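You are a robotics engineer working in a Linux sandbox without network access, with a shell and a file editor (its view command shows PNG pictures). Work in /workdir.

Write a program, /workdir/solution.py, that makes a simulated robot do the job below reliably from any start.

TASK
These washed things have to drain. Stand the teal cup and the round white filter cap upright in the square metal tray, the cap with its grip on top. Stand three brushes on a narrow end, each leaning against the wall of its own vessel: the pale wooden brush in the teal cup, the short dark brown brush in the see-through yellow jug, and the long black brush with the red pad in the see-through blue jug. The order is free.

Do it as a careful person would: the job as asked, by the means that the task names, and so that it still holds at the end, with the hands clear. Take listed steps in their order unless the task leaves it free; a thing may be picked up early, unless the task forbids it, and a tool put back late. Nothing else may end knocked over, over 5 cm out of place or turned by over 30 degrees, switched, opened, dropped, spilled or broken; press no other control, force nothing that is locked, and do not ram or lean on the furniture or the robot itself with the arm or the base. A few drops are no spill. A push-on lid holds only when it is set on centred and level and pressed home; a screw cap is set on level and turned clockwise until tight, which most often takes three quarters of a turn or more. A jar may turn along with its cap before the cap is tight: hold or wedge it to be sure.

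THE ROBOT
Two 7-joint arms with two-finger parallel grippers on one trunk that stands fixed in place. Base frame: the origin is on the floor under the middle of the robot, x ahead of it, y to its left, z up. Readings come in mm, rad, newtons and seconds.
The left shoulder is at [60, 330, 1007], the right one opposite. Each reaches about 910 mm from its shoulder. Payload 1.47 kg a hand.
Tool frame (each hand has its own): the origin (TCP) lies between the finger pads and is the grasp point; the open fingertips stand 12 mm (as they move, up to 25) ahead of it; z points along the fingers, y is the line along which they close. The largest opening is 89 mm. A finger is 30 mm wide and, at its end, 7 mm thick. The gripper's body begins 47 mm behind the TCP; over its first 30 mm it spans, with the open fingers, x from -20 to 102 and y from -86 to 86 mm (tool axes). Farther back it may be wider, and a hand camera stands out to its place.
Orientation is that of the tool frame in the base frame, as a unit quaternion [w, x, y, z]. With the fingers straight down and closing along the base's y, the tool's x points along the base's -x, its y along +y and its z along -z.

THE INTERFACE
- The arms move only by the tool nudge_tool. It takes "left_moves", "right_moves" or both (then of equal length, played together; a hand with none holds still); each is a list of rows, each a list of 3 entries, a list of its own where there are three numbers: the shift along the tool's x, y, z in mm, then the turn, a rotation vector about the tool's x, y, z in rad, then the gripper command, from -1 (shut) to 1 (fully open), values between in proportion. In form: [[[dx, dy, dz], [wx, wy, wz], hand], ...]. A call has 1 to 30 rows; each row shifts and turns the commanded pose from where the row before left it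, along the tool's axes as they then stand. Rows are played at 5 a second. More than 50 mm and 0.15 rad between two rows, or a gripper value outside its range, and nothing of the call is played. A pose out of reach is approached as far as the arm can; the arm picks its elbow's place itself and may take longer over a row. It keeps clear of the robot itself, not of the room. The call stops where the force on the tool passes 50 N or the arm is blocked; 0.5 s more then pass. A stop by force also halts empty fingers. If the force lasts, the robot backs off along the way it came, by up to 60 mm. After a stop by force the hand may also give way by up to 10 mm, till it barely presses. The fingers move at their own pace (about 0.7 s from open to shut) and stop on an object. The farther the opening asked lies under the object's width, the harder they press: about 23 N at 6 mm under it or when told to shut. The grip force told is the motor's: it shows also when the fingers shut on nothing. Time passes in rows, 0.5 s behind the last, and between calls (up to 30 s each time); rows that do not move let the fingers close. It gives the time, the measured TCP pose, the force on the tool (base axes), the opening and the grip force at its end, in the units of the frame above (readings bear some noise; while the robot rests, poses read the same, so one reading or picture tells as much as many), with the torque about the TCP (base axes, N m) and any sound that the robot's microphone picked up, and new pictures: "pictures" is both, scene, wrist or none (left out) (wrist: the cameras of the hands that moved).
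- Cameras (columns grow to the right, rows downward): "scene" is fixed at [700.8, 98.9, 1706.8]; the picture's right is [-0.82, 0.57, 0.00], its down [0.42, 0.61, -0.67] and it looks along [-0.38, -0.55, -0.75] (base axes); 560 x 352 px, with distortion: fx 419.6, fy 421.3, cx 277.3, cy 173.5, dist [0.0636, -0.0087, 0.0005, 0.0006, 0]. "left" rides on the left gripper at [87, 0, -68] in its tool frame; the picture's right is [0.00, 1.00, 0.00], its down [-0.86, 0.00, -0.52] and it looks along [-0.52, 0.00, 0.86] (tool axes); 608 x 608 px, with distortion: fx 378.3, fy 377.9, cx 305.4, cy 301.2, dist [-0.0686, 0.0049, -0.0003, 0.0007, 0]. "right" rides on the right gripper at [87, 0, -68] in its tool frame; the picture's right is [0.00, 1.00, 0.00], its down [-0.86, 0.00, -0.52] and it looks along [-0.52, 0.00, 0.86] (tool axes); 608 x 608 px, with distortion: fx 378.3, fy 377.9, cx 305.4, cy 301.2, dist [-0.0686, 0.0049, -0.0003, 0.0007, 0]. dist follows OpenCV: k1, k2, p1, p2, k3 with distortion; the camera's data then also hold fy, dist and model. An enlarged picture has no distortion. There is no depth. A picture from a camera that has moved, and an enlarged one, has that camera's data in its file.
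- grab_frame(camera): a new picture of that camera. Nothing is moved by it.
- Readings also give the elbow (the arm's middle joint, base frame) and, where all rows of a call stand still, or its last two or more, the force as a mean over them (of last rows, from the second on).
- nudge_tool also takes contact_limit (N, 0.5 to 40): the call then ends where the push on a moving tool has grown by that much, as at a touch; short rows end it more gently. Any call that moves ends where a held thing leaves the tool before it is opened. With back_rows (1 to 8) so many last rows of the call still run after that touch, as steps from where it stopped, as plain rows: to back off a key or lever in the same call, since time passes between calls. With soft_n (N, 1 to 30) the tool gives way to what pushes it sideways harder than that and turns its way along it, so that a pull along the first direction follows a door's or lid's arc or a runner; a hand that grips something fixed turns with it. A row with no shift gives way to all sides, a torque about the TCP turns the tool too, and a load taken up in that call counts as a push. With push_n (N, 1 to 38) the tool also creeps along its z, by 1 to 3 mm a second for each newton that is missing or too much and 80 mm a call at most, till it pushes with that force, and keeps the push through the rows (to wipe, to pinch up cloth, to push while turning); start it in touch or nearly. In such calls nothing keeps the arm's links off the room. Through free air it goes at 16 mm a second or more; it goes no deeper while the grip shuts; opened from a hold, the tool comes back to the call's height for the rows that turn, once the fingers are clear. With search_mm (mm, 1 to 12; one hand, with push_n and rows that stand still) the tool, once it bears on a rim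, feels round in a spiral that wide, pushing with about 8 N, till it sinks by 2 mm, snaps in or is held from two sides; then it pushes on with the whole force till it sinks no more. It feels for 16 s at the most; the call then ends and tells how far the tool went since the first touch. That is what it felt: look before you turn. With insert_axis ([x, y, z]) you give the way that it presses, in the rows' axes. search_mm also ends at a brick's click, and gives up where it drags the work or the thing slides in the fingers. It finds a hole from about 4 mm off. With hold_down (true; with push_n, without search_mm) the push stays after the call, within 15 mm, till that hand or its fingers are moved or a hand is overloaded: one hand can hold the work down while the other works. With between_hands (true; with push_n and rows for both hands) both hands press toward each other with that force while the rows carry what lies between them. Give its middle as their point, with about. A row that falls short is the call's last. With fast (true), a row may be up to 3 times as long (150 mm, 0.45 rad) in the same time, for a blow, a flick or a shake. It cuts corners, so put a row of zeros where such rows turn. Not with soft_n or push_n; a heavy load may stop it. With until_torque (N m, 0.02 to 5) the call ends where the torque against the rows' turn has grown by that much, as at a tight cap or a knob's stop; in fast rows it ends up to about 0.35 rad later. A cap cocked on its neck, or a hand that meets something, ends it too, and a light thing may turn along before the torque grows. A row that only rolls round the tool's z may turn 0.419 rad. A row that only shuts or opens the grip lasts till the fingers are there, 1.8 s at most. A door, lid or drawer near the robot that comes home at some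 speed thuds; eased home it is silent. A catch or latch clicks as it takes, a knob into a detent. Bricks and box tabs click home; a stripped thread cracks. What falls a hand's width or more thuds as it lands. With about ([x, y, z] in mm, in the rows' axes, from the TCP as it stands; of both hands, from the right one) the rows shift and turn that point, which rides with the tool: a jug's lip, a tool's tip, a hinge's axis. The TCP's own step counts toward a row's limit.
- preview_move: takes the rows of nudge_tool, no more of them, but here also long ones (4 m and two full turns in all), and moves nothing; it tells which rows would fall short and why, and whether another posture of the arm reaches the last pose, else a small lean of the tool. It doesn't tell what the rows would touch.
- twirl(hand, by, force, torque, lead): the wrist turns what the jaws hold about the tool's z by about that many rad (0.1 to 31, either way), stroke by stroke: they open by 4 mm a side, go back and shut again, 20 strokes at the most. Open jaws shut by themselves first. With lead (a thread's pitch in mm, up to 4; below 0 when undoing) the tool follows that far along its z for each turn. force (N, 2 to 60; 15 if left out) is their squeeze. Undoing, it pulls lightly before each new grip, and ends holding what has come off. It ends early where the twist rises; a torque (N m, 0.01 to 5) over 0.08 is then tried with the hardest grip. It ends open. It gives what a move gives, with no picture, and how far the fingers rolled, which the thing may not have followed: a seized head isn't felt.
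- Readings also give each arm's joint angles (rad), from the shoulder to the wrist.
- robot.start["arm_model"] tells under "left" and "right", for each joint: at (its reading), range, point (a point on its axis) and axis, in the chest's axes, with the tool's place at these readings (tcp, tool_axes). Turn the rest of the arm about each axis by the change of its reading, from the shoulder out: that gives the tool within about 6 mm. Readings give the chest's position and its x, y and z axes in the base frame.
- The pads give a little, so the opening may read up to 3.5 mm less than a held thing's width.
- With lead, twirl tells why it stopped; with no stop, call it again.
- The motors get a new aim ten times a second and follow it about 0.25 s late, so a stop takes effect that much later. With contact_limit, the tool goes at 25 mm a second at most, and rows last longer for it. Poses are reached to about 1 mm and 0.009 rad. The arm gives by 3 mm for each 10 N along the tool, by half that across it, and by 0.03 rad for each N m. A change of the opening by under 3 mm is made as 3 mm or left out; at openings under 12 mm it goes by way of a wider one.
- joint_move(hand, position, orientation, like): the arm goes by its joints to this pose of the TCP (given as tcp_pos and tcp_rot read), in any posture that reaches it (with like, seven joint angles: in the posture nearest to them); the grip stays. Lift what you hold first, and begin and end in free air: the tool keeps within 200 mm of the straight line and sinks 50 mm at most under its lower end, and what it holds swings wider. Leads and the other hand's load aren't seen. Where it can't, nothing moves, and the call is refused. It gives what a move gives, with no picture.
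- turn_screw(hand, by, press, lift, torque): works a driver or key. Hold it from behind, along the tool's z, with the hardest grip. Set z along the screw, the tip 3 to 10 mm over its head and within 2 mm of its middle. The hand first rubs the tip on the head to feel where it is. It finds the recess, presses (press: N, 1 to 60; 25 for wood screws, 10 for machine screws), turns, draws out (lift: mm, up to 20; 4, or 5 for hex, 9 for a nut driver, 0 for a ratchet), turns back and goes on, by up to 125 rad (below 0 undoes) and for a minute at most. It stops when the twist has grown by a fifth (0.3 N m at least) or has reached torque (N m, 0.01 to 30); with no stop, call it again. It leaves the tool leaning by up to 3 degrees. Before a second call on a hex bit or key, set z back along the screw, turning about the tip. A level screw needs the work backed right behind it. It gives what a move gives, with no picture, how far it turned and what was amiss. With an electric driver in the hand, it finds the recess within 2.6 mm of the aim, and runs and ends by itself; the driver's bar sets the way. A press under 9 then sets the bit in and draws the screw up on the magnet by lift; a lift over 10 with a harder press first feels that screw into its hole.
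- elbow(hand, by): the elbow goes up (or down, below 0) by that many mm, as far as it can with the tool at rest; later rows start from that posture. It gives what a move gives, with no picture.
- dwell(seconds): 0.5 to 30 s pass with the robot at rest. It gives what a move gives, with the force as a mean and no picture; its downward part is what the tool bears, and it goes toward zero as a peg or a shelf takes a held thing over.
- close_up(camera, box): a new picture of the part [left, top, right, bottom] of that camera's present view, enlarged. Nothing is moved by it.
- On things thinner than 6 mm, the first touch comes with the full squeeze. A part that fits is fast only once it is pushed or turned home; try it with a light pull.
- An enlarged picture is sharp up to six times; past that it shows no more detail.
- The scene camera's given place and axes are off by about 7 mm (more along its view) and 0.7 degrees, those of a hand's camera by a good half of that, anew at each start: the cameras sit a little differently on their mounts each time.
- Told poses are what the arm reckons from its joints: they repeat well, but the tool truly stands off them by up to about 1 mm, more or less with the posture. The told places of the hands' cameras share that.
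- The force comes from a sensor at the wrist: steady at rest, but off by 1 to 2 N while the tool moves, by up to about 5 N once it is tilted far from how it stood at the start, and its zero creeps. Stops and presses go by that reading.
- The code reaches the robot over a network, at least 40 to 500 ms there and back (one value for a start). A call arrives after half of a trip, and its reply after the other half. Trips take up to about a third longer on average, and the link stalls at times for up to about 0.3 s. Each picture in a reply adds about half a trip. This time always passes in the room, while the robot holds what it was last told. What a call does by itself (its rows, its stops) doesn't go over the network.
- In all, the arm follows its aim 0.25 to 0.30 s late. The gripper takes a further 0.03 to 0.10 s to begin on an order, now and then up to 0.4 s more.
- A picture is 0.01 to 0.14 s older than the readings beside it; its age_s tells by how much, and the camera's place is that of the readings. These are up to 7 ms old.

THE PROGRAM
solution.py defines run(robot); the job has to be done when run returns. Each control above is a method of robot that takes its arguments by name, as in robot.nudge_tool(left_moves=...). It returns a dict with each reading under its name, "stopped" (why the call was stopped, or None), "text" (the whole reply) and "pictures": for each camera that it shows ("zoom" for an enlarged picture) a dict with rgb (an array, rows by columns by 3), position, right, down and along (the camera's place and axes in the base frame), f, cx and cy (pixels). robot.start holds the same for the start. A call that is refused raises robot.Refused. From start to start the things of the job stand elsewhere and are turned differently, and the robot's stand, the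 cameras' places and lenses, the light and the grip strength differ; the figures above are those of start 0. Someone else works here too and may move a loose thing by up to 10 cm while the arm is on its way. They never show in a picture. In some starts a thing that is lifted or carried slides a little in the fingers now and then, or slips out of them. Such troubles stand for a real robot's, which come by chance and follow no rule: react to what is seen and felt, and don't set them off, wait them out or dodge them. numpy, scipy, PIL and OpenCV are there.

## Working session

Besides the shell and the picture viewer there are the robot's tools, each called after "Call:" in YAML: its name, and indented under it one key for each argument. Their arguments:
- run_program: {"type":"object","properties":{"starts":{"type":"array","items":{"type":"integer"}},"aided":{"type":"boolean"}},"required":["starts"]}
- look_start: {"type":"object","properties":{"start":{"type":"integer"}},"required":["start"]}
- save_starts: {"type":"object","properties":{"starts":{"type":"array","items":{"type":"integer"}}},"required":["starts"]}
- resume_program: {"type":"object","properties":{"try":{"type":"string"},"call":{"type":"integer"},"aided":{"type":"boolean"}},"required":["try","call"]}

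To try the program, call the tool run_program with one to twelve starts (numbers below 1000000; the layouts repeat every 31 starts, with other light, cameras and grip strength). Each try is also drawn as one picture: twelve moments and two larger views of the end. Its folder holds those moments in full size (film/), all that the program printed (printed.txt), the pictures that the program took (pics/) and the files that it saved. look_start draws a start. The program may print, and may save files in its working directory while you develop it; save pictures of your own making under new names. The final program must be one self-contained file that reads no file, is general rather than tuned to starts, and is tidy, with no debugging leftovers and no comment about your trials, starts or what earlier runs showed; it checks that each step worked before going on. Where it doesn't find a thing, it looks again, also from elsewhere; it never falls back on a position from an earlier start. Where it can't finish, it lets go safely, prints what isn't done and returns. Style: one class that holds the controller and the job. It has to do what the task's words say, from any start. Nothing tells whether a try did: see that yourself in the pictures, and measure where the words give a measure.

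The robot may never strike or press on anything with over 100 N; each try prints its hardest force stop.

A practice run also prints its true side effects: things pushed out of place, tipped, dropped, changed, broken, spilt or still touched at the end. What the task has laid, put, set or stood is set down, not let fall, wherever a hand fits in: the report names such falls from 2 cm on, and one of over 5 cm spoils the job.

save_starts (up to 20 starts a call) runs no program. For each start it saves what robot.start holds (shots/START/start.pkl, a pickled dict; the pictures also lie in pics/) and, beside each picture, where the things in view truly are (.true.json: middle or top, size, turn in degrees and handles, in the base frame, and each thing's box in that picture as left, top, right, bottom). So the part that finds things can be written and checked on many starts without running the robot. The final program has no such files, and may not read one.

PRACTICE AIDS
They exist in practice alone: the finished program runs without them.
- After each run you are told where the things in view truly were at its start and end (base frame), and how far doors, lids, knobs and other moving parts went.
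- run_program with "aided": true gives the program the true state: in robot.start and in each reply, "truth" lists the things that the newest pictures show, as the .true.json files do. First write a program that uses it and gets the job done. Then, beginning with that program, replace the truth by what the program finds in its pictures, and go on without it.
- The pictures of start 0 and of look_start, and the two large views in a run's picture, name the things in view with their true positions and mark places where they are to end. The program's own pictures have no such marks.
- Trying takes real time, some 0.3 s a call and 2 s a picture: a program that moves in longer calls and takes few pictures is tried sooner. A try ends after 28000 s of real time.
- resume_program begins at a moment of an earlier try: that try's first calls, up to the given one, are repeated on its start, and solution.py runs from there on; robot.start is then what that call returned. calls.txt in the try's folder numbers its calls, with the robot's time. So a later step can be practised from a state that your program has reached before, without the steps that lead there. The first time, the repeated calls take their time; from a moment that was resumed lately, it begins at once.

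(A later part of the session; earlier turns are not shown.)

```bash
cd /workdir && cat src/10_shapes.py src/20_pictures.py
```

```text
"""Stand the washed things up to drain.

Each thing has a small 3D model. The models are matched to the outlines in the
cameras' pictures, which gives the things' poses, the counter's height and the
cameras' mounting errors. Grasps and placings are then chosen among many
candidates by reach and clearance, and every step is checked by sight and touch.

Units are mm and rad. A pose is a 4x4 matrix. A thing's own frame has its origin
in the middle of its foot, x along its length (or toward its handle) and z up.
"""
from collections import Counter
from contextlib import suppress
from itertools import product
from operator import itemgetter
from types import SimpleNamespace as Record

import cv2
import numpy as np
from scipy.spatial import ConvexHull, cKDTree
from scipy.spatial.transform import Rotation

X, Y, Z = np.eye(3)
DEG = np.pi / 180


# ---------------------------------------------------------------- geometry

def unit(v):
    return v / np.linalg.norm(v, axis=-1, keepdims=True)


def pose(rotation, place):
    T = np.eye(4)
    T[:3, :3], T[:3, 3] = rotation, place
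    return T


def shift(v):
    return pose(np.eye(3), v)


def turn(axis, angle):
    return pose(Rotation.from_rotvec(axis * angle).as_matrix(), 0)


def twist(step):
    """The pose for a shift step[:3] and a rotation vector step[3:]."""
    return pose(Rotation.from_rotvec(step[3:]).as_matrix(), step[:3])


def frame(y, z, place):
    return pose(np.stack([np.cross(y, z), y, z], axis=1), place)


def inverse(T):
    return np.linalg.inv(T)


def carry(T, points):
    """Points moved by a pose, or by each of a stack of poses."""
    moved = points @ np.swapaxes(T[..., :3, :3], -1, -2)
    return moved + (T[:3, 3] if T.ndim == 2 else T[..., None, :3, 3])


def apart(A, B):
    """Distance and angle between two poses."""
    cosine = (np.trace(A[:3, :3].T @ B[:3, :3]) - 1) / 2
    return np.linalg.norm(A[:3, 3] - B[:3, 3]), np.arccos(np.clip(cosine, -1, 1))


def between(A, B, step, angle):
    """Poses on the straight way from A to B, with B but without A."""
    spin = Rotation.from_matrix(A[:3, :3].T @ B[:3, :3]).as_rotvec()
    way = B[:3, 3] - A[:3, 3]
    n = int(np.ceil(max(np.linalg.norm(way) / step, np.linalg.norm(spin) / angle, 1)))
    return [shift(way * k / n) @ A @ turn(spin, k / n) for k in range(1, n + 1)]


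# ------------------------------------------------------------------ shapes

def ring(half_x, half_y, corner, z, at=(0, 0), n=5):
    """Corners of a level rectangle with rounded corners."""
    a = np.linspace(0, np.pi / 2, n)
    quarter = np.c_[half_x - corner * (1 - np.cos(a)), half_y - corner * (1 - np.sin(a))]
    xy = np.vstack([quarter, quarter[::-1] * [-1, 1], -quarter, quarter[::-1] * [1, -1]])
    return np.c_[xy + at, np.full(len(xy), z)]


def disc(radius, z, at=(0, 0)):
    return ring(radius, radius, radius, z, at, n=9)


def block(half_x, half_y, corner, low, high, edge, at=(0, 0)):
    """Corners of a block with rounded upright corners and rounded edges."""
    return np.vstack([ring(half_x - a * edge, half_y - a * edge, max(corner - a * edge, 0.1),
                           z + sign * b * edge, at)
                      for z, sign in ((low, 1), (high, -1)) for a, b in ((0, 1), (0.29, 0.29), (1, 0))])


def box(low, high):
    return np.array(list(product(*zip(low, high))), float)


def rod(a, b, radius):
    """Corners of a round bar that lies in the x-z plane."""
    t = np.linspace(0, 2 * np.pi, 12, endpoint=False)[:, None]
    circle = radius * (np.cos(t) * unit(np.cross(np.subtract(b, a), Y)) + np.sin(t) * Y)
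    return np.vstack([a + circle, b + circle])


def planes(corners):
    return np.unique(ConvexHull(corners).equations.round(3), axis=0)


def beyond(faces, points):
    """How far each point lies outside each of the planes."""
    return points @ faces[:, :3].T + faces[:, 3]


def part(corners, colour=None, kind="solid"):
    """A convex part: 'solid', 'open' at the top, 'clear' and open, or a mere 'line'.

    Its outline is looked for in the pictures unless colour is None.
    """
    corners = np.vstack(corners)
    return Record(corners=corners, colour=colour, kind=kind,
                  planes=planes(corners) if kind in ("solid", "open") else None)


def skin(corners, step, lid=True):
    """Points spread over the surface of a convex body."""
    hull, points = ConvexHull(corners), []
    for triangle, plane in zip(corners[hull.simplices], hull.equations):
        if lid or plane[2] < 0.99:
            n = int(np.linalg.norm(triangle - np.roll(triangle, 1, 0), axis=1).max() / step * 1.5) + 1
            a, b = np.triu_indices(n + 1)
            points.append(np.c_[a, b - a, n - b] @ triangle / n)
    return thin(np.vstack(points), step)


def thin(points, step):
    cells = np.floor(points / step).astype(np.int64) @ [1 << 40, 1 << 20, 1]
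    return points[np.unique(cells, return_index=True)[1]]


def model(parts, inside=None, symmetry=1, step=2.5, wrapped=False):
    """A thing: its parts, its hollow, and points for clearance checks on it or on its convex hull."""
    thing = Record(parts=parts, symmetry=symmetry, corners=np.vstack([p.corners for p in parts]))
    points = [skin(p.corners, step, p.kind == "solid") for p in parts if p.kind != "line"]
    if wrapped:
        points = [skin(thing.corners, step), thing.corners]
    if inside is not None:
        inside = np.vstack(inside)
        points.append(skin(inside, step, lid=False))
        thing.walls = planes(inside)[abs(planes(inside)[:, 2]) < 0.9]
        thing.floor, thing.rim = inside[:, 2].min(), inside[:, 2].max()
    thing.points = np.vstack(points)
    thing.coarse = thin(thing.points, 7)
    low, high = thing.points.min(0), thing.points.max(0)
    thing.middle, thing.radius = (low + high) / 2, np.linalg.norm(high - low) / 2
    return thing


def short_brush(half, colour):
    return model([part(block(half, 18, 11, 18, 42, 5), colour),
                  part(box([8 - half, -11.5, 0], [half - 8, 11.5, 19]))], symmetry=2, wrapped=True)


def jug(foot, top, height, reach, low, high, colour):
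    return model([part([disc(foot, 0), disc(top, height)], "clear " + colour, "clear"),
                  part(disc(top, height), "any", "line"),
                  part(rod([reach - 2, 0, low + 5], [reach, 0, high - 5], 5.3), colour),
                  part(rod([top - 1, 0, high], [reach - 5, 0, high], 5.3), colour),
                  part(rod([foot + 2, 0, low], [reach - 7, 0, low], 5.3), colour)],
                 inside=[disc(foot - 2, 4), disc(top - 2, height)])


def pump_bottle(y, colour):
    return [part([ring(45, 57, 36, 0, (0, y)), ring(48, 60, 39, 8, (0, y)), ring(48, 60, 39, 146, (0, y)),
                  ring(43, 54, 36, 158, (0, y)), disc(14, 176, (0, y))], colour),
            part(box([-18, y - 18, 176], [18, y + 18, 234])),
            part(box([-124, y - 7, 203], [0, y + 7, 230]))]


def column(x, y, radius, height):
    return part([disc(radius, 0, (x, y)), disc(radius, height, (x, y))])


CUP, CAP, TRAY = "teal cup", "filter cap", "metal tray"
PALE, BROWN, LONG = "pale wooden brush", "dark brown brush", "long black brush"
YELLOW, BLUE, ROOM = "yellow jug", "blue jug", "row of pump bottles"

MODELS = {
    CUP: model([part([ring(61, 37.5, 17, 0, n=3), ring(66.5, 42, 20, 66, n=3)], "teal", "open"),
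                part(ring(63, 38.5, 17, 66, n=3), "any", "line")],
               inside=[ring(57.5, 34, 14, 4, n=3), ring(63, 38.5, 17, 66, n=3)], symmetry=2),
    CAP: model([part([disc(29, 0), disc(29, 13)], "white"),
                part(block(26, 5, 2, 12, 37.5, 1.2), "white")], symmetry=2),
    TRAY: model([part([ring(98, 98, 15, 0), ring(99, 99, 18.5, 44)], "any", "open"),
                 part(ring(98, 98, 17.5, 44), "any", "line")],
                inside=[ring(95, 95, 14, 4), ring(97, 97, 17, 44)], symmetry=4, step=3.5),
    PALE: short_brush(60, "tan"),
    BROWN: short_brush(50, "brown"),
    LONG: model([part([block(63.5, 29.5, 14, 0, 17.5, 3, (-59, 0)), block(3, 11, 3, 0, 17.5, 2, (15, 0))], "black"),
                 part(block(56, 11, 7, 0, 17, 2.6, (66, 0)), "black"),
                 part(box([-114, -24.5, 17], [-12, 24.5, 20]), "red")], wrapped=True),
    YELLOW: jug(38.5, 44, 100, 77, 25, 87, "yellow"),
    BLUE: jug(43.5, 49.5, 115, 84, 28, 100, "blue"),
}

# What else stands on the counter, seen from the middle pump bottle; x points to the wall.
MODELS[ROOM] = model(
    pump_bottle(180, "blue") + pump_bottle(0, "pink") + pump_bottle(-180, "any")
    + [column(-261, -351, 36, 55), column(19, -381, 46, 215), column(-102, -441, 46, 215),
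       column(-221, -522, 46, 215), column(-391, -564, 46, 215), column(-165, 547, 56, 120),
       part(box([-250, 535, 0], [-200, 570, 115])), part(box([-175, 535, 150], [-145, 620, 270])),
       part(box([-310, 610, 0], [-20, 850, 310]))], step=7)
COUNTER_EDGE, BACK_WALL = -477, 115
CUPBOARD_FRONT, CUPBOARD_BOTTOM = -245, 590

WORK_MIDDLE, WORK_HALF = np.array([-270, 100, 0]), (230, 460)  # the free part of the counter

VESSEL = {CUP: TRAY, CAP: TRAY, PALE: CUP, BROWN: YELLOW, LONG: BLUE}

# Ways to lean a brush: the side that faces the wall, the lean in degrees, and a cost.
LEANS = {PALE: ((-Z, 14, 0), (Y, 20, 2), (-Y, 20, 2), (Z, 22, 2)),
         BROWN: ((-Z, 15, 0), (Y, 20, 2), (-Y, 20, 2), (Z, 22, 2)),
         LONG: ((-Z, 17, 0), (Z, 17, 0.2), (Z, 13, 1))}

# The faces that a fallen thing may lie on, as turns about its length in degrees.
FACES = {CUP: (0, 86, 180), CAP: (0, 134), PALE: (0, 90, 180), BROWN: (0, 90, 180), LONG: (0, 180)}

TRUST = 0.05  # the weight of one outline point; their errors are far from independent
SEEN = 0.3  # the least match at which a thing counts as seen
GLIMPSED = 0.15  # the least match that confirms a thing where it is expected


# -------------------------------------------------------------------- hand

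HANDS = ("left", "right")
OPEN = 89.0
HOVER = 14  # from this height over its seat, a thing is lowered by feel

# How far a camera's told place (mm) and axes (rad) may be off.
MOUNT_ERROR = {"scene": np.array([7, 7, 12, 0.012, 0.012, 0.012]),
               **{hand: np.array([4, 4, 6, 0.007, 0.007, 0.007]) for hand in HANDS}}


def fingertip(opening):
    """How far the fingertips stand ahead of the TCP."""
    return np.sqrt(55 ** 2 - max(opening / 2 - 9, 0) ** 2) - 30


def hand_balls(opening):
    """Balls (x, y, z, radius, wanted clearance) that fill the gripper, in the tool frame."""
    tip, y = fingertip(opening), opening / 2
    hinge = np.array([0, y + 10, tip - 46])
    knuckle = np.array([0, np.interp(opening, [0, 49, 89], [47, 66, 79]),
                        np.interp(opening, [0, 49, 89], [-46, -54, -67])])
    side = [(x, y + 3.5, tip - z, 3.5, 3) for x in np.linspace(-13, 13, 5) for z in np.linspace(3, 37, 6)]
    side += [(x, y + 6.5, tip - z, 6, 3) for x in (-3.5, 3.5) for z in (14, 22, 30, 38)]
    side += [(*(hinge + [x, 0, 0]), 7, 4) for x in (-8, 0, 8)]
    side += [(*(hinge + (knuckle - hinge) * k), 9, 6) for k in (0.3, 0.55, 0.8, 1)]
    side += [(0, knuckle[1] - 14, knuckle[2] - 12, 9, 6), (-8, y, tip - 58, 8, 5), (8, y, tip - 58, 8, 5)]
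    side += [(x, y, -59, 13, 7) for x in (-9, 9) for y in (9, 24, 39)]
    side += [(0, 12, -78, 26, 9), (0, 30, -78, 26, 9), (0, 25, -103, 31, 10), (0, 19, -128, 37, 10)]
    side = np.array(side)
    middle = [(0, 0, z, 43, 12) for z in (-160, -190, -220, -255)]
    middle += [(91, 0, -80, 20, 10), (72, 0, -100, 9, 8), (55, 0, -112, 9, 8),
               (-45, 0, -100, 23, 8), (0, -45, -165, 14, 10)]
    return np.vstack([side, side * [1, -1, 1, 1, 1], middle])



# ---------------------------------------------------------------- pictures

# Hue and its spread in degrees, then the ranges of saturation and of lightness against the counter's.
COLOURS = {
    "teal": (176, 18, 0.3, 9, -9, 9), "red": (5, 24, 0.6, 9, -9, 9), "pink": (15, 30, 0.14, 0.6, -0.5, 9),
    "tan": (-63, 18, 0.2, 0.8, -1.6, 9), "brown": (-35, 18, 0.25, 0.75, -9, 0),
    "yellow": (-80, 12, 0.5, 9, -9, 9), "clear yellow": (-69, 18, 0.09, 0.5, -9, 0.3),
    "blue": (132, 18, 0.45, 9, -9, 9), "clear blue": (120, 30, 0.07, 0.5, -9, 0.1),
    "white": (0, 360, -1, 0.12, -0.6, 9), "black": (0, 360, -1, 0.25, -9, -0.75),
}


def camera_pose(picture):
    axes = np.stack([picture["right"], picture["down"], picture["along"]], axis=1)
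    return pose(Rotation.from_matrix(axes).as_matrix(), picture["position"])


def chroma(rgb):
    """Red and blue against green, and lightness, all as logarithms."""
    light = np.log(cv2.GaussianBlur(rgb.astype("f4"), (0, 0), 1) + 12)
    return light[..., ::2] - light[..., 1:2], light.mean(2)


def colour_cast(picture):
    tint, light = chroma(picture["rgb"])
    return np.median(tint[(light > np.median(light) - 0.2) & (picture["rgb"].max(2) < 250)], axis=0)


def make_view(picture, camera, cast):
    """A picture without distortion and colour cast, with its edges."""
    rgb, f, centre = picture["rgb"], picture["f"], np.array([picture["cx"], picture["cy"]])
    free = np.ones(rgb.shape[:2], "u1")
    if "dist" in picture:
        lens, ideal = (np.array([[f, 0, centre[0]], [0, fy, centre[1]], [0, 0, 1]]) for fy in (picture["fy"], f))
        rgb, free = (cv2.undistort(image, lens, np.array(picture["dist"]), None, ideal) for image in (rgb, free))
    free = cv2.erode(free, np.ones((11, 11)), borderValue=0)
    smooth = np.log(cv2.GaussianBlur(rgb.astype("f4"), (0, 0), 0.8) + 20)
    dx, dy = (cv2.Scharr(smooth, -1, *order, scale=1 / 16) for order in ((1, 0), (0, 1)))
    tint, light = chroma(rgb)
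    tint -= cast
    return Record(camera=camera, told=camera_pose(picture), f=f, centre=centre, free=free, colours={},
                  edges=np.dstack([(dx * dx).sum(2), (dx * dy).sum(2), (dy * dy).sum(2)]),
                  hue=np.arctan2(tint[..., 1], tint[..., 0]) / DEG, saturation=np.linalg.norm(tint, axis=2),
                  light=light - np.percentile(light, 60))


def colour_map(view, colour):
    """How well each pixel fits a colour, from 0 to 255."""
    if colour not in view.colours:
        hue, spread, dull, vivid, dark, bright = COLOURS[colour]
        margins = ((spread - abs((view.hue - hue + 180) % 360 - 180)) / 12,
                   (view.saturation - dull) / (0.5 * abs(dull)), (vivid - view.saturation) / (0.5 * vivid),
                   (view.light - dark) / 0.4, (bright - view.light) / 0.4)
        view.colours[colour] = (255 * np.clip(0.7 + np.minimum.reduce(margins), 0, 1)).astype("u1")
    return view.colours[colour]


def project(view, points):
    """Pixels of points that are given in the camera's frame."""
    return view.f * points[..., :2] / np.maximum(points[..., 2:], 1) + view.centre


def sample(image, pixels):
    return cv2.remap(image, np.asarray(pixels, "f4"), None, cv2.INTER_LINEAR)


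def evidence(view, colour, pixels, normals, scale):
    """How much the pixels look like the edge of a thing of that colour, and the edge's strength."""
    xx, xy, yy = np.moveaxis(sample(view.edges, pixels), -1, 0)
    nx, ny = np.moveaxis(normals.astype("f4"), -1, 0)
    across = np.maximum(xx * nx * nx + 2 * xy * nx * ny + yy * ny * ny, 0)
    likeness = across ** 2 / (xx + yy + 0.06 ** 2) / (xx + yy + 1e-9)
    if colour in COLOURS:
        aside = ((2 + scale) * normals).astype("f4")
        inner, outer = (sample(colour_map(view, colour), pixels + side * aside) / np.float32(255) for side in (-1, 1))
        if colour == "white":  # in the shade it is grey, but still lighter than what lies round it
            outer = 1.5 * np.clip(1 - (sample(view.light, pixels - aside) - sample(view.light, pixels + aside)) / 0.2, 0, 1)
        likeness *= (0.1 + 0.9 * inner) * (1 - 0.6 * outer)
    return likeness, np.sqrt(across)


def outline(thing, T, step):
    """Points along the outlines of a thing that T poses in a camera's frame, their normals and parts."""
    found = [(np.zeros((0, 3)), np.zeros((0, 2)), np.zeros(0, int))]
    for index, piece in enumerate(thing.parts):
        corners = carry(T, piece.corners)
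        if piece.colour is None or corners[:, 2].min() < 15:
            continue
        flat = corners[:, :2] / corners[:, 2:] * corners[:, 2].mean()
        start = cv2.convexHull(flat.astype("f4"), returnPoints=False)[:, 0]
        end = np.roll(start, -1)
        sides = flat[end] - flat[start]
        lengths = np.linalg.norm(sides, axis=1) + 1e-9
        ends = np.cumsum(lengths)
        along = np.arange(step / 2, ends[-1], step)
        k = np.searchsorted(ends, along)
        share = ((ends[k] - along) / lengths[k])[:, None]
        found.append((corners[start[k]] * share + corners[end[k]] * (1 - share),
                      sides[k, ::-1] * [1, -1] / lengths[k, None], np.full(len(k), index)))
    return [np.concatenate(column) for column in zip(*found)]


def hidden(thing, T, points):
    """Which of the points in a camera's frame lie behind a thing that T poses in it."""
    middle, rays = carry(T, thing.middle), unit(points)
    near = np.flatnonzero(np.linalg.norm(np.cross(rays, middle), axis=1) < thing.radius)
    behind, back = np.zeros(len(points), bool), inverse(T)
    points = carry(back, points[near])
    for piece in thing.parts:
        if piece.planes is None or not len(near):
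            continue
        height = beyond(piece.planes, points) + 0.7
        rate = (back[:3, 3] - points) @ piece.planes[:, :3].T
        crossing = -height / np.where(abs(rate) < 1e-9, 1e-9, rate)
        enter, exits = np.where(rate < 0, crossing, -9).max(1), np.where(rate >= 0, crossing, 9)
        through = (enter < exits.min(1)) & (exits.min(1) > 0) & (enter < 1)
        if piece.kind == "open":
            through &= (enter > 0) | (piece.planes[exits.argmin(1), 2] < 0.99)
        behind[near] |= through
    return behind


def in_sight(view, back, points, poses):
    """Which points in a camera's frame show in its view; back takes the things' poses to that frame."""
    keep = sample(view.free, project(view, points)[None])[0] > 0 if len(points) else np.zeros(0, bool)
    for name, T in poses.items():
        if keep.any():
            keep[keep] = ~hidden(MODELS[name], back @ T, points[keep])
    return keep


def edge_offsets(view, thing, points, normals, parts, reach):
    """For outline points, the offset in pixels to the likeliest edge within reach mm, and its likeness."""
    scale = view.f / points[:, 2].mean()
    span = int(max(3, reach * scale))
    offsets = np.arange(-span - 1, span + 2)
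    pixels = project(view, points)[:, None] + offsets[:, None] * normals[:, None]
    likeness, strength = np.zeros((2, len(points), len(offsets)))
    for index in np.unique(parts):
        own = parts == index
        likeness[own], strength[own] = evidence(view, thing.parts[index].colour, pixels[own], normals[own, None], scale)
    before, at, after = strength[:, :-2], strength[:, 1:-1], strength[:, 2:]
    likeness = likeness[:, 1:-1] * (at >= before) * (at >= after)
    best = np.arange(len(points)), (likeness * at ** 0.25 * np.exp(-0.5 * (offsets[1:-1] / span) ** 2)).argmax(1)
    finer = 0.5 * (after - before)[best] / np.maximum((2 * at - before - after)[best], 1e-6)
    return offsets[1:-1][best[1]] + np.clip(finer, -1, 1), likeness[best], scale


def vote(view, thing, poses, shifts, slack):
    """For every pose and shift in a camera's frame: the support that its outline has, and the share in view."""
    support, shown = np.zeros((2, len(poses), len(shifts)))
    middles = carry(poses, thing.middle[None]) + shifts
    sizes = view.f * (thing.radius + slack) / np.maximum(middles[..., 2:], 40)
    size = np.array(view.free.shape[::-1])
    low, high = project(view, middles) - 1.5 * sizes, project(view, middles) + 1.5 * sizes
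    inside = ((low < size) & (high > 0)).all(2) & (middles[..., 2] > 0)
    if not inside.any():
        return support, shown
    scale = view.f / max(np.median(middles[inside][:, 2]), 80)
    stride = 2 if scale < 2 else 3
    low, high = np.maximum(low[inside].min(0), 0).astype(int), np.minimum(high[inside].max(0), size).astype(int) + 1
    grid = np.dstack(np.meshgrid(*(np.arange(a, b, stride, dtype="f4") for a, b in zip(low, high))))
    free, kernel = sample(view.free, grid), np.ones([2 * int(slack * scale / stride) + 1] * 2, "u1")
    colours, maps = sorted({piece.colour for piece in thing.parts} - {None}), []
    for colour in colours:
        layers = np.array([cv2.dilate(evidence(view, colour, grid, normal, scale)[0], kernel)
                           for normal in np.exp(1j * np.pi / 8 * np.arange(16)).view(float).reshape(16, 2)])
        maps.extend((layers - 0.6 * layers.mean(0)) * free)
    maps = np.array(maps)
    first = np.array([16 * colours.index(piece.colour) if piece.colour else 0 for piece in thing.parts])
    for k in np.flatnonzero(inside.any(1)):
        points, normals, parts = outline(thing, poses[k], 1.2 * slack + 2)
        pixels = (project(view, points + shifts[inside[k], None]) - low) / stride + 0.5
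        u, v = (np.clip(pixels[..., n].astype(int), 0, free.shape[1 - n] - 1) for n in (0, 1))
        facing = np.round(np.arctan2(normals[:, 1], normals[:, 0]) * 8 / np.pi).astype(int) % 16
        support[k, inside[k]] = maps[first[parts] + facing, v, u].sum(1) / max(len(points), 1)
        shown[k, inside[k]] = free[v, u].sum(1) / max(len(points), 1)
    return support, shown
```

```bash
cd /workdir && cat src/30_arm.py src/40_see.py
```

```text
# --------------------------------------------------------------------- job

class Drainer:
    """Looks, plans and moves till the five things stand where they can drain."""

    def __init__(self, robot):
        self.robot = robot
        self.state = robot.start
        self.arms = {hand: self.read_arm(hand) for hand in HANDS}
        self.grip = {hand: OPEN for hand in HANDS}  # the opening asked of each hand
        self.mounts = {camera: np.zeros(6) for camera in ("scene", *HANDS)}  # the cameras' errors
        self.table = 900.0  # the counter's height, till it is measured
        self.at = {}        # the pose of each thing that has been found
        self.load = None    # the thing in a hand: name, hand, width, pose in the tool frame, and riders in it
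        self.casts = {camera: colour_cast(self.state["pictures"][camera]) for camera in self.mounts}
        self.scene = self.view(self.state["pictures"]["scene"], "scene")

    # ---------------------------------------------------------- kinematics

    def read_arm(self, hand):
        told = self.state["arm_model"][hand]
        chest = pose(np.array(self.state["chest axes"]).T, self.state["chest position"])
        axes = unit(np.array(told["axis"]) @ chest[:3, :3].T)
        points = carry(chest, np.array(told["point"]))
        tool = Rotation.from_matrix(np.array(told["tool_axes"]).T).as_matrix()
        low, high = np.array(told["range"]).T
        eye = inverse(self.tool(hand)) @ camera_pose(self.state["pictures"][hand])
        return Record(zero=np.array(told["at"]), low=low, high=high, axes=axes, points=points, eye=eye,
                      cross=np.array([np.cross(np.eye(3), a) for a in axes]),
                      tool=chest @ pose(tool, told["tcp"]), shoulder=points[0])

    def tool(self, hand):
        w, x, y, z = self.state[hand + "_tcp_rot"]
        return pose(Rotation.from_quat([x, y, z, w]).as_matrix(), self.state[hand + "_tcp_pos"])

    def joints(self, hand):
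        return np.array(self.state[hand + "_joint angles"])

    def width(self, hand):
        return self.state[hand + "_gripper_width"]

    def forward(self, hand, q):
        """Tool poses, joint points and joint axes for rows of joint angles."""
        arm, q = self.arms[hand], np.atleast_2d(q)
        T, points, axes = np.tile(np.eye(4), (len(q), 1, 1)), [], []
        for j in range(7):
            points.append(T[:, :3, :3] @ arm.points[j] + T[:, :3, 3])
            axes.append(T[:, :3, :3] @ arm.axes[j])
            angle, K = (q[:, j] - arm.zero[j])[:, None, None], arm.cross[j]
            T[:, :3, :3] = T[:, :3, :3] @ (np.eye(3) + np.sin(angle) * K + (1 - np.cos(angle)) * (K @ K))
            T[:, :3, 3] = points[-1] - T[:, :3, :3] @ arm.points[j]
        return T @ arm.tool, np.stack(points, 1), np.stack(axes, 1)

    def solve(self, hand, goals, q, steps=14, tidy=False):
        """Joint angles near q for the goals, and whether they reach; tidy keeps the elbow up."""
        arm = self.arms[hand]
        q = np.broadcast_to(q, (len(goals), 7)).copy()
        low, high = arm.low + 0.12, arm.high - 0.12
        low[3], high[3], low[5] = 0.62, 2.8, -1.35
        for k in range(steps + 1):
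            T, points, axes = self.forward(hand, q)
            spin = Rotation.from_matrix(goals[:, :3, :3] @ T[:, :3, :3].transpose(0, 2, 1)).as_rotvec()
            error = np.hstack([(goals[:, :3, 3] - T[:, :3, 3]) / 300, spin])
            if k == steps:
                return q, np.linalg.norm(error, axis=1) < 0.004
            J = np.concatenate([np.cross(axes, T[:, None, :3, 3] - points) / 300, axes], axis=2)
            wish = np.zeros_like(q)
            if k < steps - 4:
                wish = 0.5 * (np.clip(q, low + 0.25, high - 0.25) - q)
                wish[:, 2] -= 0.3 * tidy * q[:, 2]
            rest = error - np.einsum("nj,njk->nk", wish, J)
            gram = J.transpose(0, 2, 1) @ J + 0.001 * np.eye(6)
            step = wish + (J @ np.linalg.solve(gram, rest[..., None]))[..., 0]
            q += step * np.minimum(1, 0.5 / (abs(step).max(1, keepdims=True) + 1e-9))
            if tidy and k < steps // 2:
                q[:, 6] = (q[:, 6] + np.pi) % (2 * np.pi) - np.pi
                q[:, :6] = np.clip(q[:, :6], low[:6], high[:6])
            else:
                q = np.clip(q, low, high)

    def postures(self, hand, goals):
        """The easiest posture for each goal, and whether there is one."""
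        arm = self.arms[hand]
        way = goals[:, :3, 3] - 200 * goals[:, :3, 2] - arm.shoulder
        wrists = np.array([[0, 1.2], [0, -0.3], [1.2, 0.9], [-1.2, 0.9]])
        q = np.zeros((len(goals), len(wrists), 7))
        q[..., 0] = arm.axes[0, 2] * np.arctan2(way[:, 1], way[:, 0])[:, None]
        q[..., 1], q[..., 3], q[..., 4:6] = 0.2, 1.4, wrists
        q, goals = q.reshape(-1, 7), np.repeat(goals, len(wrists), axis=0)
        T, _, axes = self.forward(hand, q)
        roll = np.einsum("nij,nik->njk", T[:, :3, :3], goals[:, :3, :3])
        q[:, 6] = (np.arctan2(roll[:, 1, 0] - roll[:, 0, 1], roll[:, 0, 0] + roll[:, 1, 1])
                   * np.sign((axes[:, 6] * T[:, :3, 2]).sum(1)))
        q, ok = self.solve(hand, goals, q, steps=22, tidy=True)
        best = (self.strain(q) + 99 * ~ok).reshape(-1, len(wrists)).argmin(1)
        best += np.arange(len(best)) * len(wrists)
        return q[best], ok[best]

    @staticmethod
    def strain(q):
        """How awkward a posture is: stretched, folded, twisted or near a joint's end."""
        def over(value, limit):
            return np.maximum(value - limit, 0)
        return (4 * over(1.0, q[..., 3]) + 2 * over(q[..., 3], 2.4) + 0.3 * abs(q[..., 2])
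                + 1.5 * over(abs(q[..., 2]), 1.0) + 0.1 * abs(q[..., 4]) + over(abs(q[..., 4]), 1.9)
                + 2 * over(-q[..., 5], 1.0) + 0.05 * abs(q[..., 6]) + 2 * over(abs(q[..., 6]), 2.5))

    def reach_left(self, hand, goals):
        """A quick upper bound on how much farther the arm could stretch at the goals."""
        way = goals[..., :3, 3] - 247 * goals[..., :3, 2] - self.arms[hand].shoulder
        along = (way * goals[..., :3, 2]).sum(-1)
        across = np.sqrt(np.maximum((way ** 2).sum(-1) - along ** 2, 0))
        return 649 - np.hypot(along, across - 76)

    # ----------------------------------------------------------- clearance

    def carried(self):
        return [self.load.name, *self.load.riders] if self.load else []

    def obstacles(self, hand, without=()):
        """Points on what a hand has to keep clear of: the things that it doesn't hold, and the other arm."""
        without = [*without, *self.carried()]
        points = [carry(T, MODELS[name].points) for name, T in self.at.items() if name not in without]
        if hand:
            centres, radii = self.body(HANDS[1 - HANDS.index(hand)])
            sphere = unit(skin(box([-1] * 3, [1] * 3), 0.45))
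            points.append(thin(np.vstack(centres[:, None] + (radii[:, None, None] + 20) * sphere), 15))
        return cKDTree(np.vstack(points), balanced_tree=False, compact_nodes=False)

    def gaps(self, tree, centres, radii):
        """Free room round each ball, up to about 30 mm."""
        radii = np.broadcast_to(radii, centres.shape[:-1])
        distance = centres[..., 2] - self.table
        for group, bound in ((radii < 15, 45), (radii >= 15, 115)):
            near = tree.query(centres[group], distance_upper_bound=bound)[0]
            distance[group] = np.minimum(distance[group], np.minimum(near, bound))
        if ROOM in self.at:
            depth, _, height = np.moveaxis(carry(inverse(self.at[ROOM]), centres), -1, 0)
            cupboard = np.maximum(CUPBOARD_FRONT - depth, CUPBOARD_BOTTOM - height)
            distance = np.minimum(distance, np.minimum(BACK_WALL - depth, cupboard))
        return distance - radii

    def hand_room(self, tree, tools, opening):
        """For each tool pose, the gripper's least clearance as a share of what is wanted."""
        balls = hand_balls(opening)
        return (self.gaps(tree, carry(tools, balls[:, :3]), balls[:, 3]) / balls[:, 4]).min(-1)

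    def arm_balls(self, hand, q):
        _, points, axes = self.forward(hand, q)
        wrist, elbow = points[:, 5], points[:, 3]
        back = axes[:, 4] * np.sign(((elbow - wrist) * axes[:, 4]).sum(1, keepdims=True))
        centres = [wrist, wrist + 48 * axes[:, 5], wrist - 48 * axes[:, 5], elbow]
        centres += [wrist + back * d for d in (70, 140, 210, 280)]
        return np.stack(centres, 1), np.array([48, 44, 44, 65, 62, 55, 55, 60])

    def body(self, hand):
        """The centres and radii of balls that fill an arm and its hand as they stand."""
        balls, (centres, radii) = hand_balls(self.width(hand)), self.arm_balls(hand, self.joints(hand))
        return np.vstack([carry(self.tool(hand), balls[:, :3]), centres[0]]), np.r_[balls[:, 3], radii]

    def arm_room(self, tree, hand, q):
        return self.gaps(tree, *self.arm_balls(hand, q)).min(-1) / 15

    def load_room(self, tree, name, poses):
        return self.gaps(tree, carry(poses, MODELS[name].coarse), 2).min(-1) / 6

    # -------------------------------------------------------------- moving

    def play(self, hand, poses, still=1, **options):
        """Lead the tool through the poses. Returns None, or why it stopped on the way."""
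        command = 2 * self.grip[hand] / OPEN - 1
        poses = list(poses)
        poses += (poses[-1:] or [self.tool(hand)]) * still
        while poses:
            rows, last = [], self.tool(hand)
            while poses and len(rows) < 30:
                way = between(last, poses[0], 48, 0.145)
                if len(way) == 1:
                    poses.pop(0)
                step, last = inverse(last) @ way[0], way[0]
                rows.append([step[:3, 3].tolist(), Rotation.from_matrix(step[:3, :3]).as_rotvec().tolist(), command])
            self.state = self.robot.nudge_tool(**{hand + "_moves": rows}, **options)
            if self.load:
                T = self.at[self.load.name] = self.tool(self.load.hand) @ self.load.pose
                self.at.update({name: T @ within for name, within in self.load.riders.items()})
            if self.state["stopped"]:
                return self.state["stopped"]
        return None

    def line(self, hand, *goals, step=25, **options):
        poses = [self.tool(hand)]
        for goal in goals:
            poses += between(poses[-1], goal, step, step / 200)
        return self.play(hand, poses[1:], **options)

    def set_grip(self, hand, opening):
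        self.grip[hand] = opening
        self.play(hand, [], still=2)

    def route(self, hand, goal):
        """A way from here to the posture goal: its tool poses, and how far it is from being clear."""
        tree, start = self.obstacles(hand), self.joints(hand)
        ends = self.forward(hand, [start, goal])[0]
        inward = unit((self.arms[hand].shoulder - ends[:, :3, 3]) * [1, 1, 0])
        options = list(product((0, 50, 100, 160, 230), (0, 70, 160, 280)))
        vias = []
        for q, T, back in zip((start, goal), ends, inward):
            raised = np.array([shift(up * Z + far * back) @ T for up, far in options])
            reached, ok = self.solve(hand, raised, q, steps=20)
            vias.append([(up + far, via) for (up, far), via, good in zip(options, reached, ok) if good] or [(0, q)])
        load = self.load if self.load and self.load.hand == hand else None
        opening = self.width(hand) if load else max(self.width(hand), self.grip[hand])

        def room(q):
            tools = self.forward(hand, q)[0]
            least = np.minimum(self.hand_room(tree, tools, opening), self.arm_room(tree, hand, q))
            return np.minimum(least, self.load_room(tree, load.name, tools @ load.pose)) if load else least

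        def leg(a, b):
            n = int(abs(b - a) @ [45, 45, 25, 35, 18, 20, 12]) + 2
            return np.linspace(a, b, min(n, 60))

        def shortfall(q, ease_from=()):
            """Missing clearance along q; near the route's own ends less is asked."""
            places, wanted = self.forward(hand, q)[0][:, :3, 3], np.full(len(q), 3.0)
            for k in ease_from:
                away = np.linalg.norm(places - ends[k, :3, 3], axis=1)
                wanted = np.minimum(wanted, at_ends[k] - 0.3 + away / 45)
            return np.maximum(wanted - room(q), 0).max()

        at_ends = room(np.array([start, goal]))
        outs = [(shortfall(leg(start, via), (0, 1)), far, via) for far, via in vias[0]]
        ins = [(shortfall(leg(via, goal), (0, 1)), far, via) for far, via in vias[1]]
        pairs = sorted(product(outs, ins), key=lambda p: 600 * max(p[0][0], p[1][0]) + p[0][1] + p[1][1])
        best = (np.inf,)
        for (bad_out, _, a), (bad_in, _, b) in pairs[:90]:
            if max(bad_out, bad_in) < best[0]:
                bad = max(bad_out, bad_in, shortfall(leg(a, b), (0, 1)))
                if bad < best[0]:
                    best = (bad, a, b)
            if best[0] < 0.05:
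                break
        bad, a, b = best
        return self.forward(hand, np.vstack([leg(start, a), leg(a, b), leg(b, goal)]))[0], bad

    def travel(self, hand, goal, posture):
        """Go round the obstacles to the tool pose goal. Returns None, or why it didn't get there."""
        tools, bad = self.route(hand, posture)
        if bad > 2.2:
            return "no clear way"
        poses, step = [self.tool(hand)], 45 if self.load is None else 36
        for T, after in zip(tools, [*tools[1:], goal]):
            distance, angle = apart(poses[-1], after)
            if distance > step or angle > 0.14:
                poses.append(T)
        stop = self.play(hand, poses[1:] + [goal], still=2)
        distance, angle = apart(self.tool(hand), goal)
        if stop is None and (distance > 8 or angle > 0.05):
            return "the arm fell short"
        return stop

    def park(self, hand):
        """Take the empty hand to its rest in front of its shoulder, clear of the work, and untwist the arm."""
        goal = frame(-Y, -Z, self.arms[hand].shoulder * [1, 1, 0] + [270, 0, self.table + 330])
        posture = self.postures(hand, goal[None])[0][0]
        distance, angle = apart(self.tool(hand), goal)
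        if (distance > 20 or angle > 0.1) and self.travel(hand, goal, posture):
            rise = np.clip(goal[2, 3] - self.tool(hand)[2, 3], 0, 120)
            self.line(hand, shift(rise * Z) @ self.tool(hand), contact_limit=8)
            self.travel(hand, goal, posture)
        if abs(self.joints(hand) - posture).max() > 0.25 and apart(self.tool(hand), goal)[0] < 120:
            x, y, z, w = Rotation.from_matrix(goal[:3, :3]).as_quat().tolist()
            with suppress(self.robot.Refused):
                self.state = self.robot.joint_move(hand=hand, position=goal[:3, 3].tolist(),
                                                   orientation=[w, x, y, z], like=posture.tolist())


    # ------------------------------------------------------------- looking

    def view(self, picture, camera):
        """A picture made ready for matching, with the robot's arms masked out."""
        view = make_view(picture, camera, self.casts[camera])
        for centres, radii in map(self.body, HANDS):
            for centre, radius in zip(carry(inverse(self.eye(view)), centres), radii + 2):
                if centre[2] > max(1.2 * radius, 0.55 * np.linalg.norm(centre)):
                    size = view.f * radius * np.linalg.norm(centre) / centre[2] ** 2
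                    cv2.circle(view.free, project(view, centre).round().astype(int), int(size) + 2, 0, -1)
        return view

    def eye(self, view):
        return view.told @ twist(self.mounts[view.camera])

    def snap(self, camera):
        return self.view(self.robot.grab_frame(camera=camera)["pictures"][camera], camera)

    def zoom(self, target, radius):
        """The scene camera's enlarged views (one or none) of a ball round target."""
        scene = self.scene
        middle = carry(inverse(self.eye(scene)), target)
        size, half = np.array(scene.free.shape[::-1]), scene.f * radius / middle[2] * np.array([1.6, 1])
        low, high = (np.clip(project(scene, middle) + side * half, 0, size).astype(int) for side in (-1, 1))
        if min(high - low) < 30:
            return []
        reply = self.robot.close_up(camera="scene", box=[*low.tolist(), *high.tolist()])
        return [self.view(reply["pictures"]["zoom"], "scene")]

    def viewpoints(self, hand, target, distance, swing=0, dip=65):
        """Tool poses and postures from which a hand's camera sees target, the best first."""
        way = target - self.arms[hand].shoulder
        options = np.array(list(product(range(-75, 76, 25), (45, 55, 65, 75, 85), (1, 1.2))))
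        tools = []
        for turned, dipped, farther in options:
            heading = turn(Z, np.arctan2(way[1], way[0]) + turned * DEG) @ turn(Y, dipped * DEG)
            camera = frame(-heading[:3, 2], heading[:3, 0], target - farther * distance * heading[:3, 0])
            tools.append(camera @ inverse(self.arms[hand].eye))
        tools, tree = np.array(tools), self.obstacles(hand)
        q, ok = self.postures(hand, tools)
        room = np.minimum(self.hand_room(tree, tools, OPEN), self.arm_room(tree, hand, q))
        cost = 1.5 * self.strain(q) + abs(options - [swing, dip, 1]) @ [0.02, 0.04, 2]
        ok &= (room > 2.5) & (self.strain(q) < 2.5)
        return [(tools[k], q[k]) for k in np.argsort(cost) if ok[k]]

    # ------------------------------------------------------------ matching

    @staticmethod
    def visible(view, eye, name, poses):
        """The outline of a thing, less what the robot and the things at these poses hide."""
        back = inverse(eye)
        points, normals, parts = outline(MODELS[name], back @ poses[name], 6 if name == ROOM else 3)
        keep = in_sight(view, back, points, poses)
        return points[keep], normals[keep], parts[keep]

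    def clashes(self, name, T):
        """Whether a thing at T would take up the room of another one."""
        points = carry(T, MODELS[name].coarse[::3])
        within = [beyond(piece.planes, carry(inverse(there), points)).max(1) < -3
                  for other, there in self.at.items() if other not in (name, ROOM)
                  for piece in MODELS[other].parts if piece.kind == "solid"]
        return bool(within) and np.any(within, axis=0).mean() > 0.12

    def match(self, views, name, T):
        """How well a thing at T fits the views, from 0 to 1; little seen counts as a poor fit."""
        total, count = 0, 25
        for view in views:
            seen = self.visible(view, self.eye(view), name, {**self.at, name: T})
            if len(seen[0]) > 5:
                offsets, likeness, scale = edge_offsets(view, MODELS[name], *seen, 3)
                total += (likeness * np.exp(-0.5 * (offsets / (1 + scale)) ** 2)).sum()
                count += len(offsets)
        return total / count

    @staticmethod
    def differ(name, A, B):
        """How far the farthest point of a thing moves between two poses, its symmetry aside."""
        thing = MODELS[name]
        turned = np.array([B @ turn(Z, 2 * np.pi * k / thing.symmetry) for k in range(thing.symmetry)])
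        return np.linalg.norm(carry(turned, thing.corners) - carry(A, thing.corners), axis=2).max(1).min()

    def fit(self, views, guesses, reaches, calibrate=False):
        """Poses that fit the views best. A guess is a pose, a pivot pose, and how far it may be off about that."""
        cameras, names = list(self.mounts), list(guesses)
        mounts = np.array([self.mounts[camera] for camera in cameras])
        spread = np.concatenate([*(MOUNT_ERROR[c] * (1 if calibrate else 0.1) for c in cameras),
                                 [10 if calibrate else 0.01], *(guesses[name][2] for name in names)])
        expected, x = np.zeros((2, len(spread)))
        if calibrate:
            expected[:18] = -mounts.ravel()

        def posed():
            return {name: shift(x[18] * Z) @ pivot @ twist(step) @ inverse(pivot) @ T
                    for (name, (T, pivot, _)), step in zip(guesses.items(), x[19:].reshape(-1, 6))}

        for reach in reaches:
            poses, rows = {**self.at, **posed()}, []
            for view, (n, name) in product(views, enumerate(names)):
                c, pivot = cameras.index(view.camera), guesses[name][1]
                eye = view.told @ twist(mounts[c] + x[6 * c:6 * c + 6])
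                points, normals, parts = self.visible(view, eye, name, poses)
                if len(points) < 6:
                    continue
                offsets, likeness, scale = edge_offsets(view, MODELS[name], points, normals, parts, reach)
                pull = view.f / points[:, 2:] * np.c_[normals, -(normals * points[:, :2]).sum(1) / points[:, 2]]
                to_pivot, own = inverse(pivot) @ eye, slice(19 + 6 * n, 25 + 6 * n)
                turned = pull @ to_pivot[:3, :3].T
                J = np.zeros((len(points), len(x)))
                J[:, 6 * c:6 * c + 6] = np.c_[-pull, np.cross(pull, points)]
                J[:, 18] = pull @ eye[2, :3]
                J[:, own] = np.c_[turned, np.cross(carry(to_pivot, points) - x[own][:3], turned)]
                noise = (0.6 + 0.35 * scale) * (3 if name == ROOM else 1)
                rows.append(np.c_[J / noise, offsets / noise, likeness, np.full(len(J), max(reach * scale / noise, 3))])
            if not rows:
                break
            rows, step = np.vstack(rows), np.zeros(len(x))
            J, (offsets, likeness, width) = rows[:, :-3], rows[:, -3:].T
            for share in (1, 0.6, 0.4):
                weights = TRUST * likeness / (1 + ((offsets - J @ step) / (share * width)) ** 2) ** 2
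                step = np.linalg.solve(J.T @ (J * weights[:, None]) + np.diag(spread ** -2.0),
                                       J.T @ (weights * offsets) + (expected - x) / spread ** 2)
            x += step
        if calibrate:
            self.mounts = dict(zip(cameras, mounts + x[:18].reshape(3, 6)))
            self.table += x[18]
        return posed()

    def laid(self, name, T, place):
        """The pose of a thing that is turned like T and rests at place, on the counter or in the tray."""
        ground = self.table
        if name in VESSEL and TRAY in self.at and abs(carry(inverse(self.at[TRAY]), place)[:2]).max() < 90:
            ground += MODELS[TRAY].floor
        way = place - carry(T, MODELS[name].middle)
        return shift([way[0], way[1], ground - carry(T, MODELS[name].corners)[:, 2].min()]) @ T

    def standing(self, name, T):
        """The guess for a thing that can only slide and turn on the counter or in the tray."""
        T = self.laid(name, T, carry(T, MODELS[name].middle))
        return T, shift(carry(T, MODELS[name].middle)), np.array([15, 15, 0.01, 1e-4, 1e-4, 0.25])

    @staticmethod
    def loose(name, T):
        """The guess for a thing that may also have tilted."""
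        return T, shift(carry(T, MODELS[name].middle)), np.array([10, 10, 3, 0.15, 0.15, 0.2])

    def resting(self, name, T):
        return self.standing(name, T) if T[2, 2] > 0.995 else self.loose(name, T)

    def right_way(self, views, name, T):
        """A short brush's block looks alike from both sides: T, or T turned over if the bristles show there."""
        tufts = skin(MODELS[name].parts[1].corners, 5)

        def bristly(there):
            shades = [0]
            for view in views:
                back = inverse(self.eye(view))
                points = carry(back @ there, tufts)
                shade = sample(colour_map(view, "tan"), project(view, points)[None])[0]
                shades.extend(shade[in_sight(view, back, points, {**self.at, name: there})])
            return np.mean(shades)

        return max(T, T @ shift(60 * Z) @ turn(X, np.pi), key=bristly)

    def search(self, views, name, poses, shifts, slack, guess, count=4):
        """The match and pose of the best fit that starts from one of the poses moved by one of the shifts."""
        backs = [inverse(self.eye(view)) for view in views]
        support, shown = np.sum([vote(view, MODELS[name], back @ poses, shifts @ back[:3, :3].T, slack)
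                                 for view, back in zip(views, backs)], axis=0)
        starts = []
        for k, s in zip(*np.unravel_index(np.argsort(-support / (shown + 0.6), axis=None)[:300], shown.shape)):
            T = shift(shifts[s]) @ poses[k]
            if len(starts) < count and all(self.differ(name, T, other) > 2.5 * slack for other in starts):
                starts.append(T)
        fits = [self.fit(views, {name: guess(name, T)}, (1.5 * slack, slack, 0.6 * slack, 2.5))[name] for T in starts]
        if name in (PALE, BROWN):
            fits = [self.right_way(views, name, T) if abs(T[2, 2]) < 0.6 else T for T in fits]
        return max(((0 if self.clashes(name, T) else self.match(views, name, T), T) for T in fits), key=itemgetter(0))

    def sweep(self, views, name, T, area, extent, slack, swing=np.pi, **options):
        """Search a patch of the counter (its pose and half sides) for a thing posed like T, turned by up to swing."""
        thing = MODELS[name]
        tiles = np.ceil(np.array(extent) / (6 * slack + 50))
        half = extent / tiles
        centres = [[(2 * i + 1) * half[0] - extent[0], (2 * j + 1) * half[1] - extent[1], 0]
                   for i, j in np.ndindex(*tiles.astype(int))]
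        swing = min(swing, np.pi / (thing.symmetry if abs(T[2, 2]) > 0.99 else 1))
        n = int(swing * min(thing.radius, 150) / (2 * slack)) + 1
        T = shift(-carry(T, thing.middle) * [1, 1, 0]) @ T
        poses = np.array([shift(place * [1, 1, 0]) @ turn(Z, heading) @ T
                          for place in carry(area, np.array(centres)) for heading in np.arange(-n, n + 1) * swing / (n + 0.5)])
        shifts = np.array(list(product(*(np.arange(0.75 * slack - h, h, 1.5 * slack) for h in half), [0])))
        return self.search(views, name, poses, shifts @ area[:3, :3].T, slack, self.resting, **options)
```

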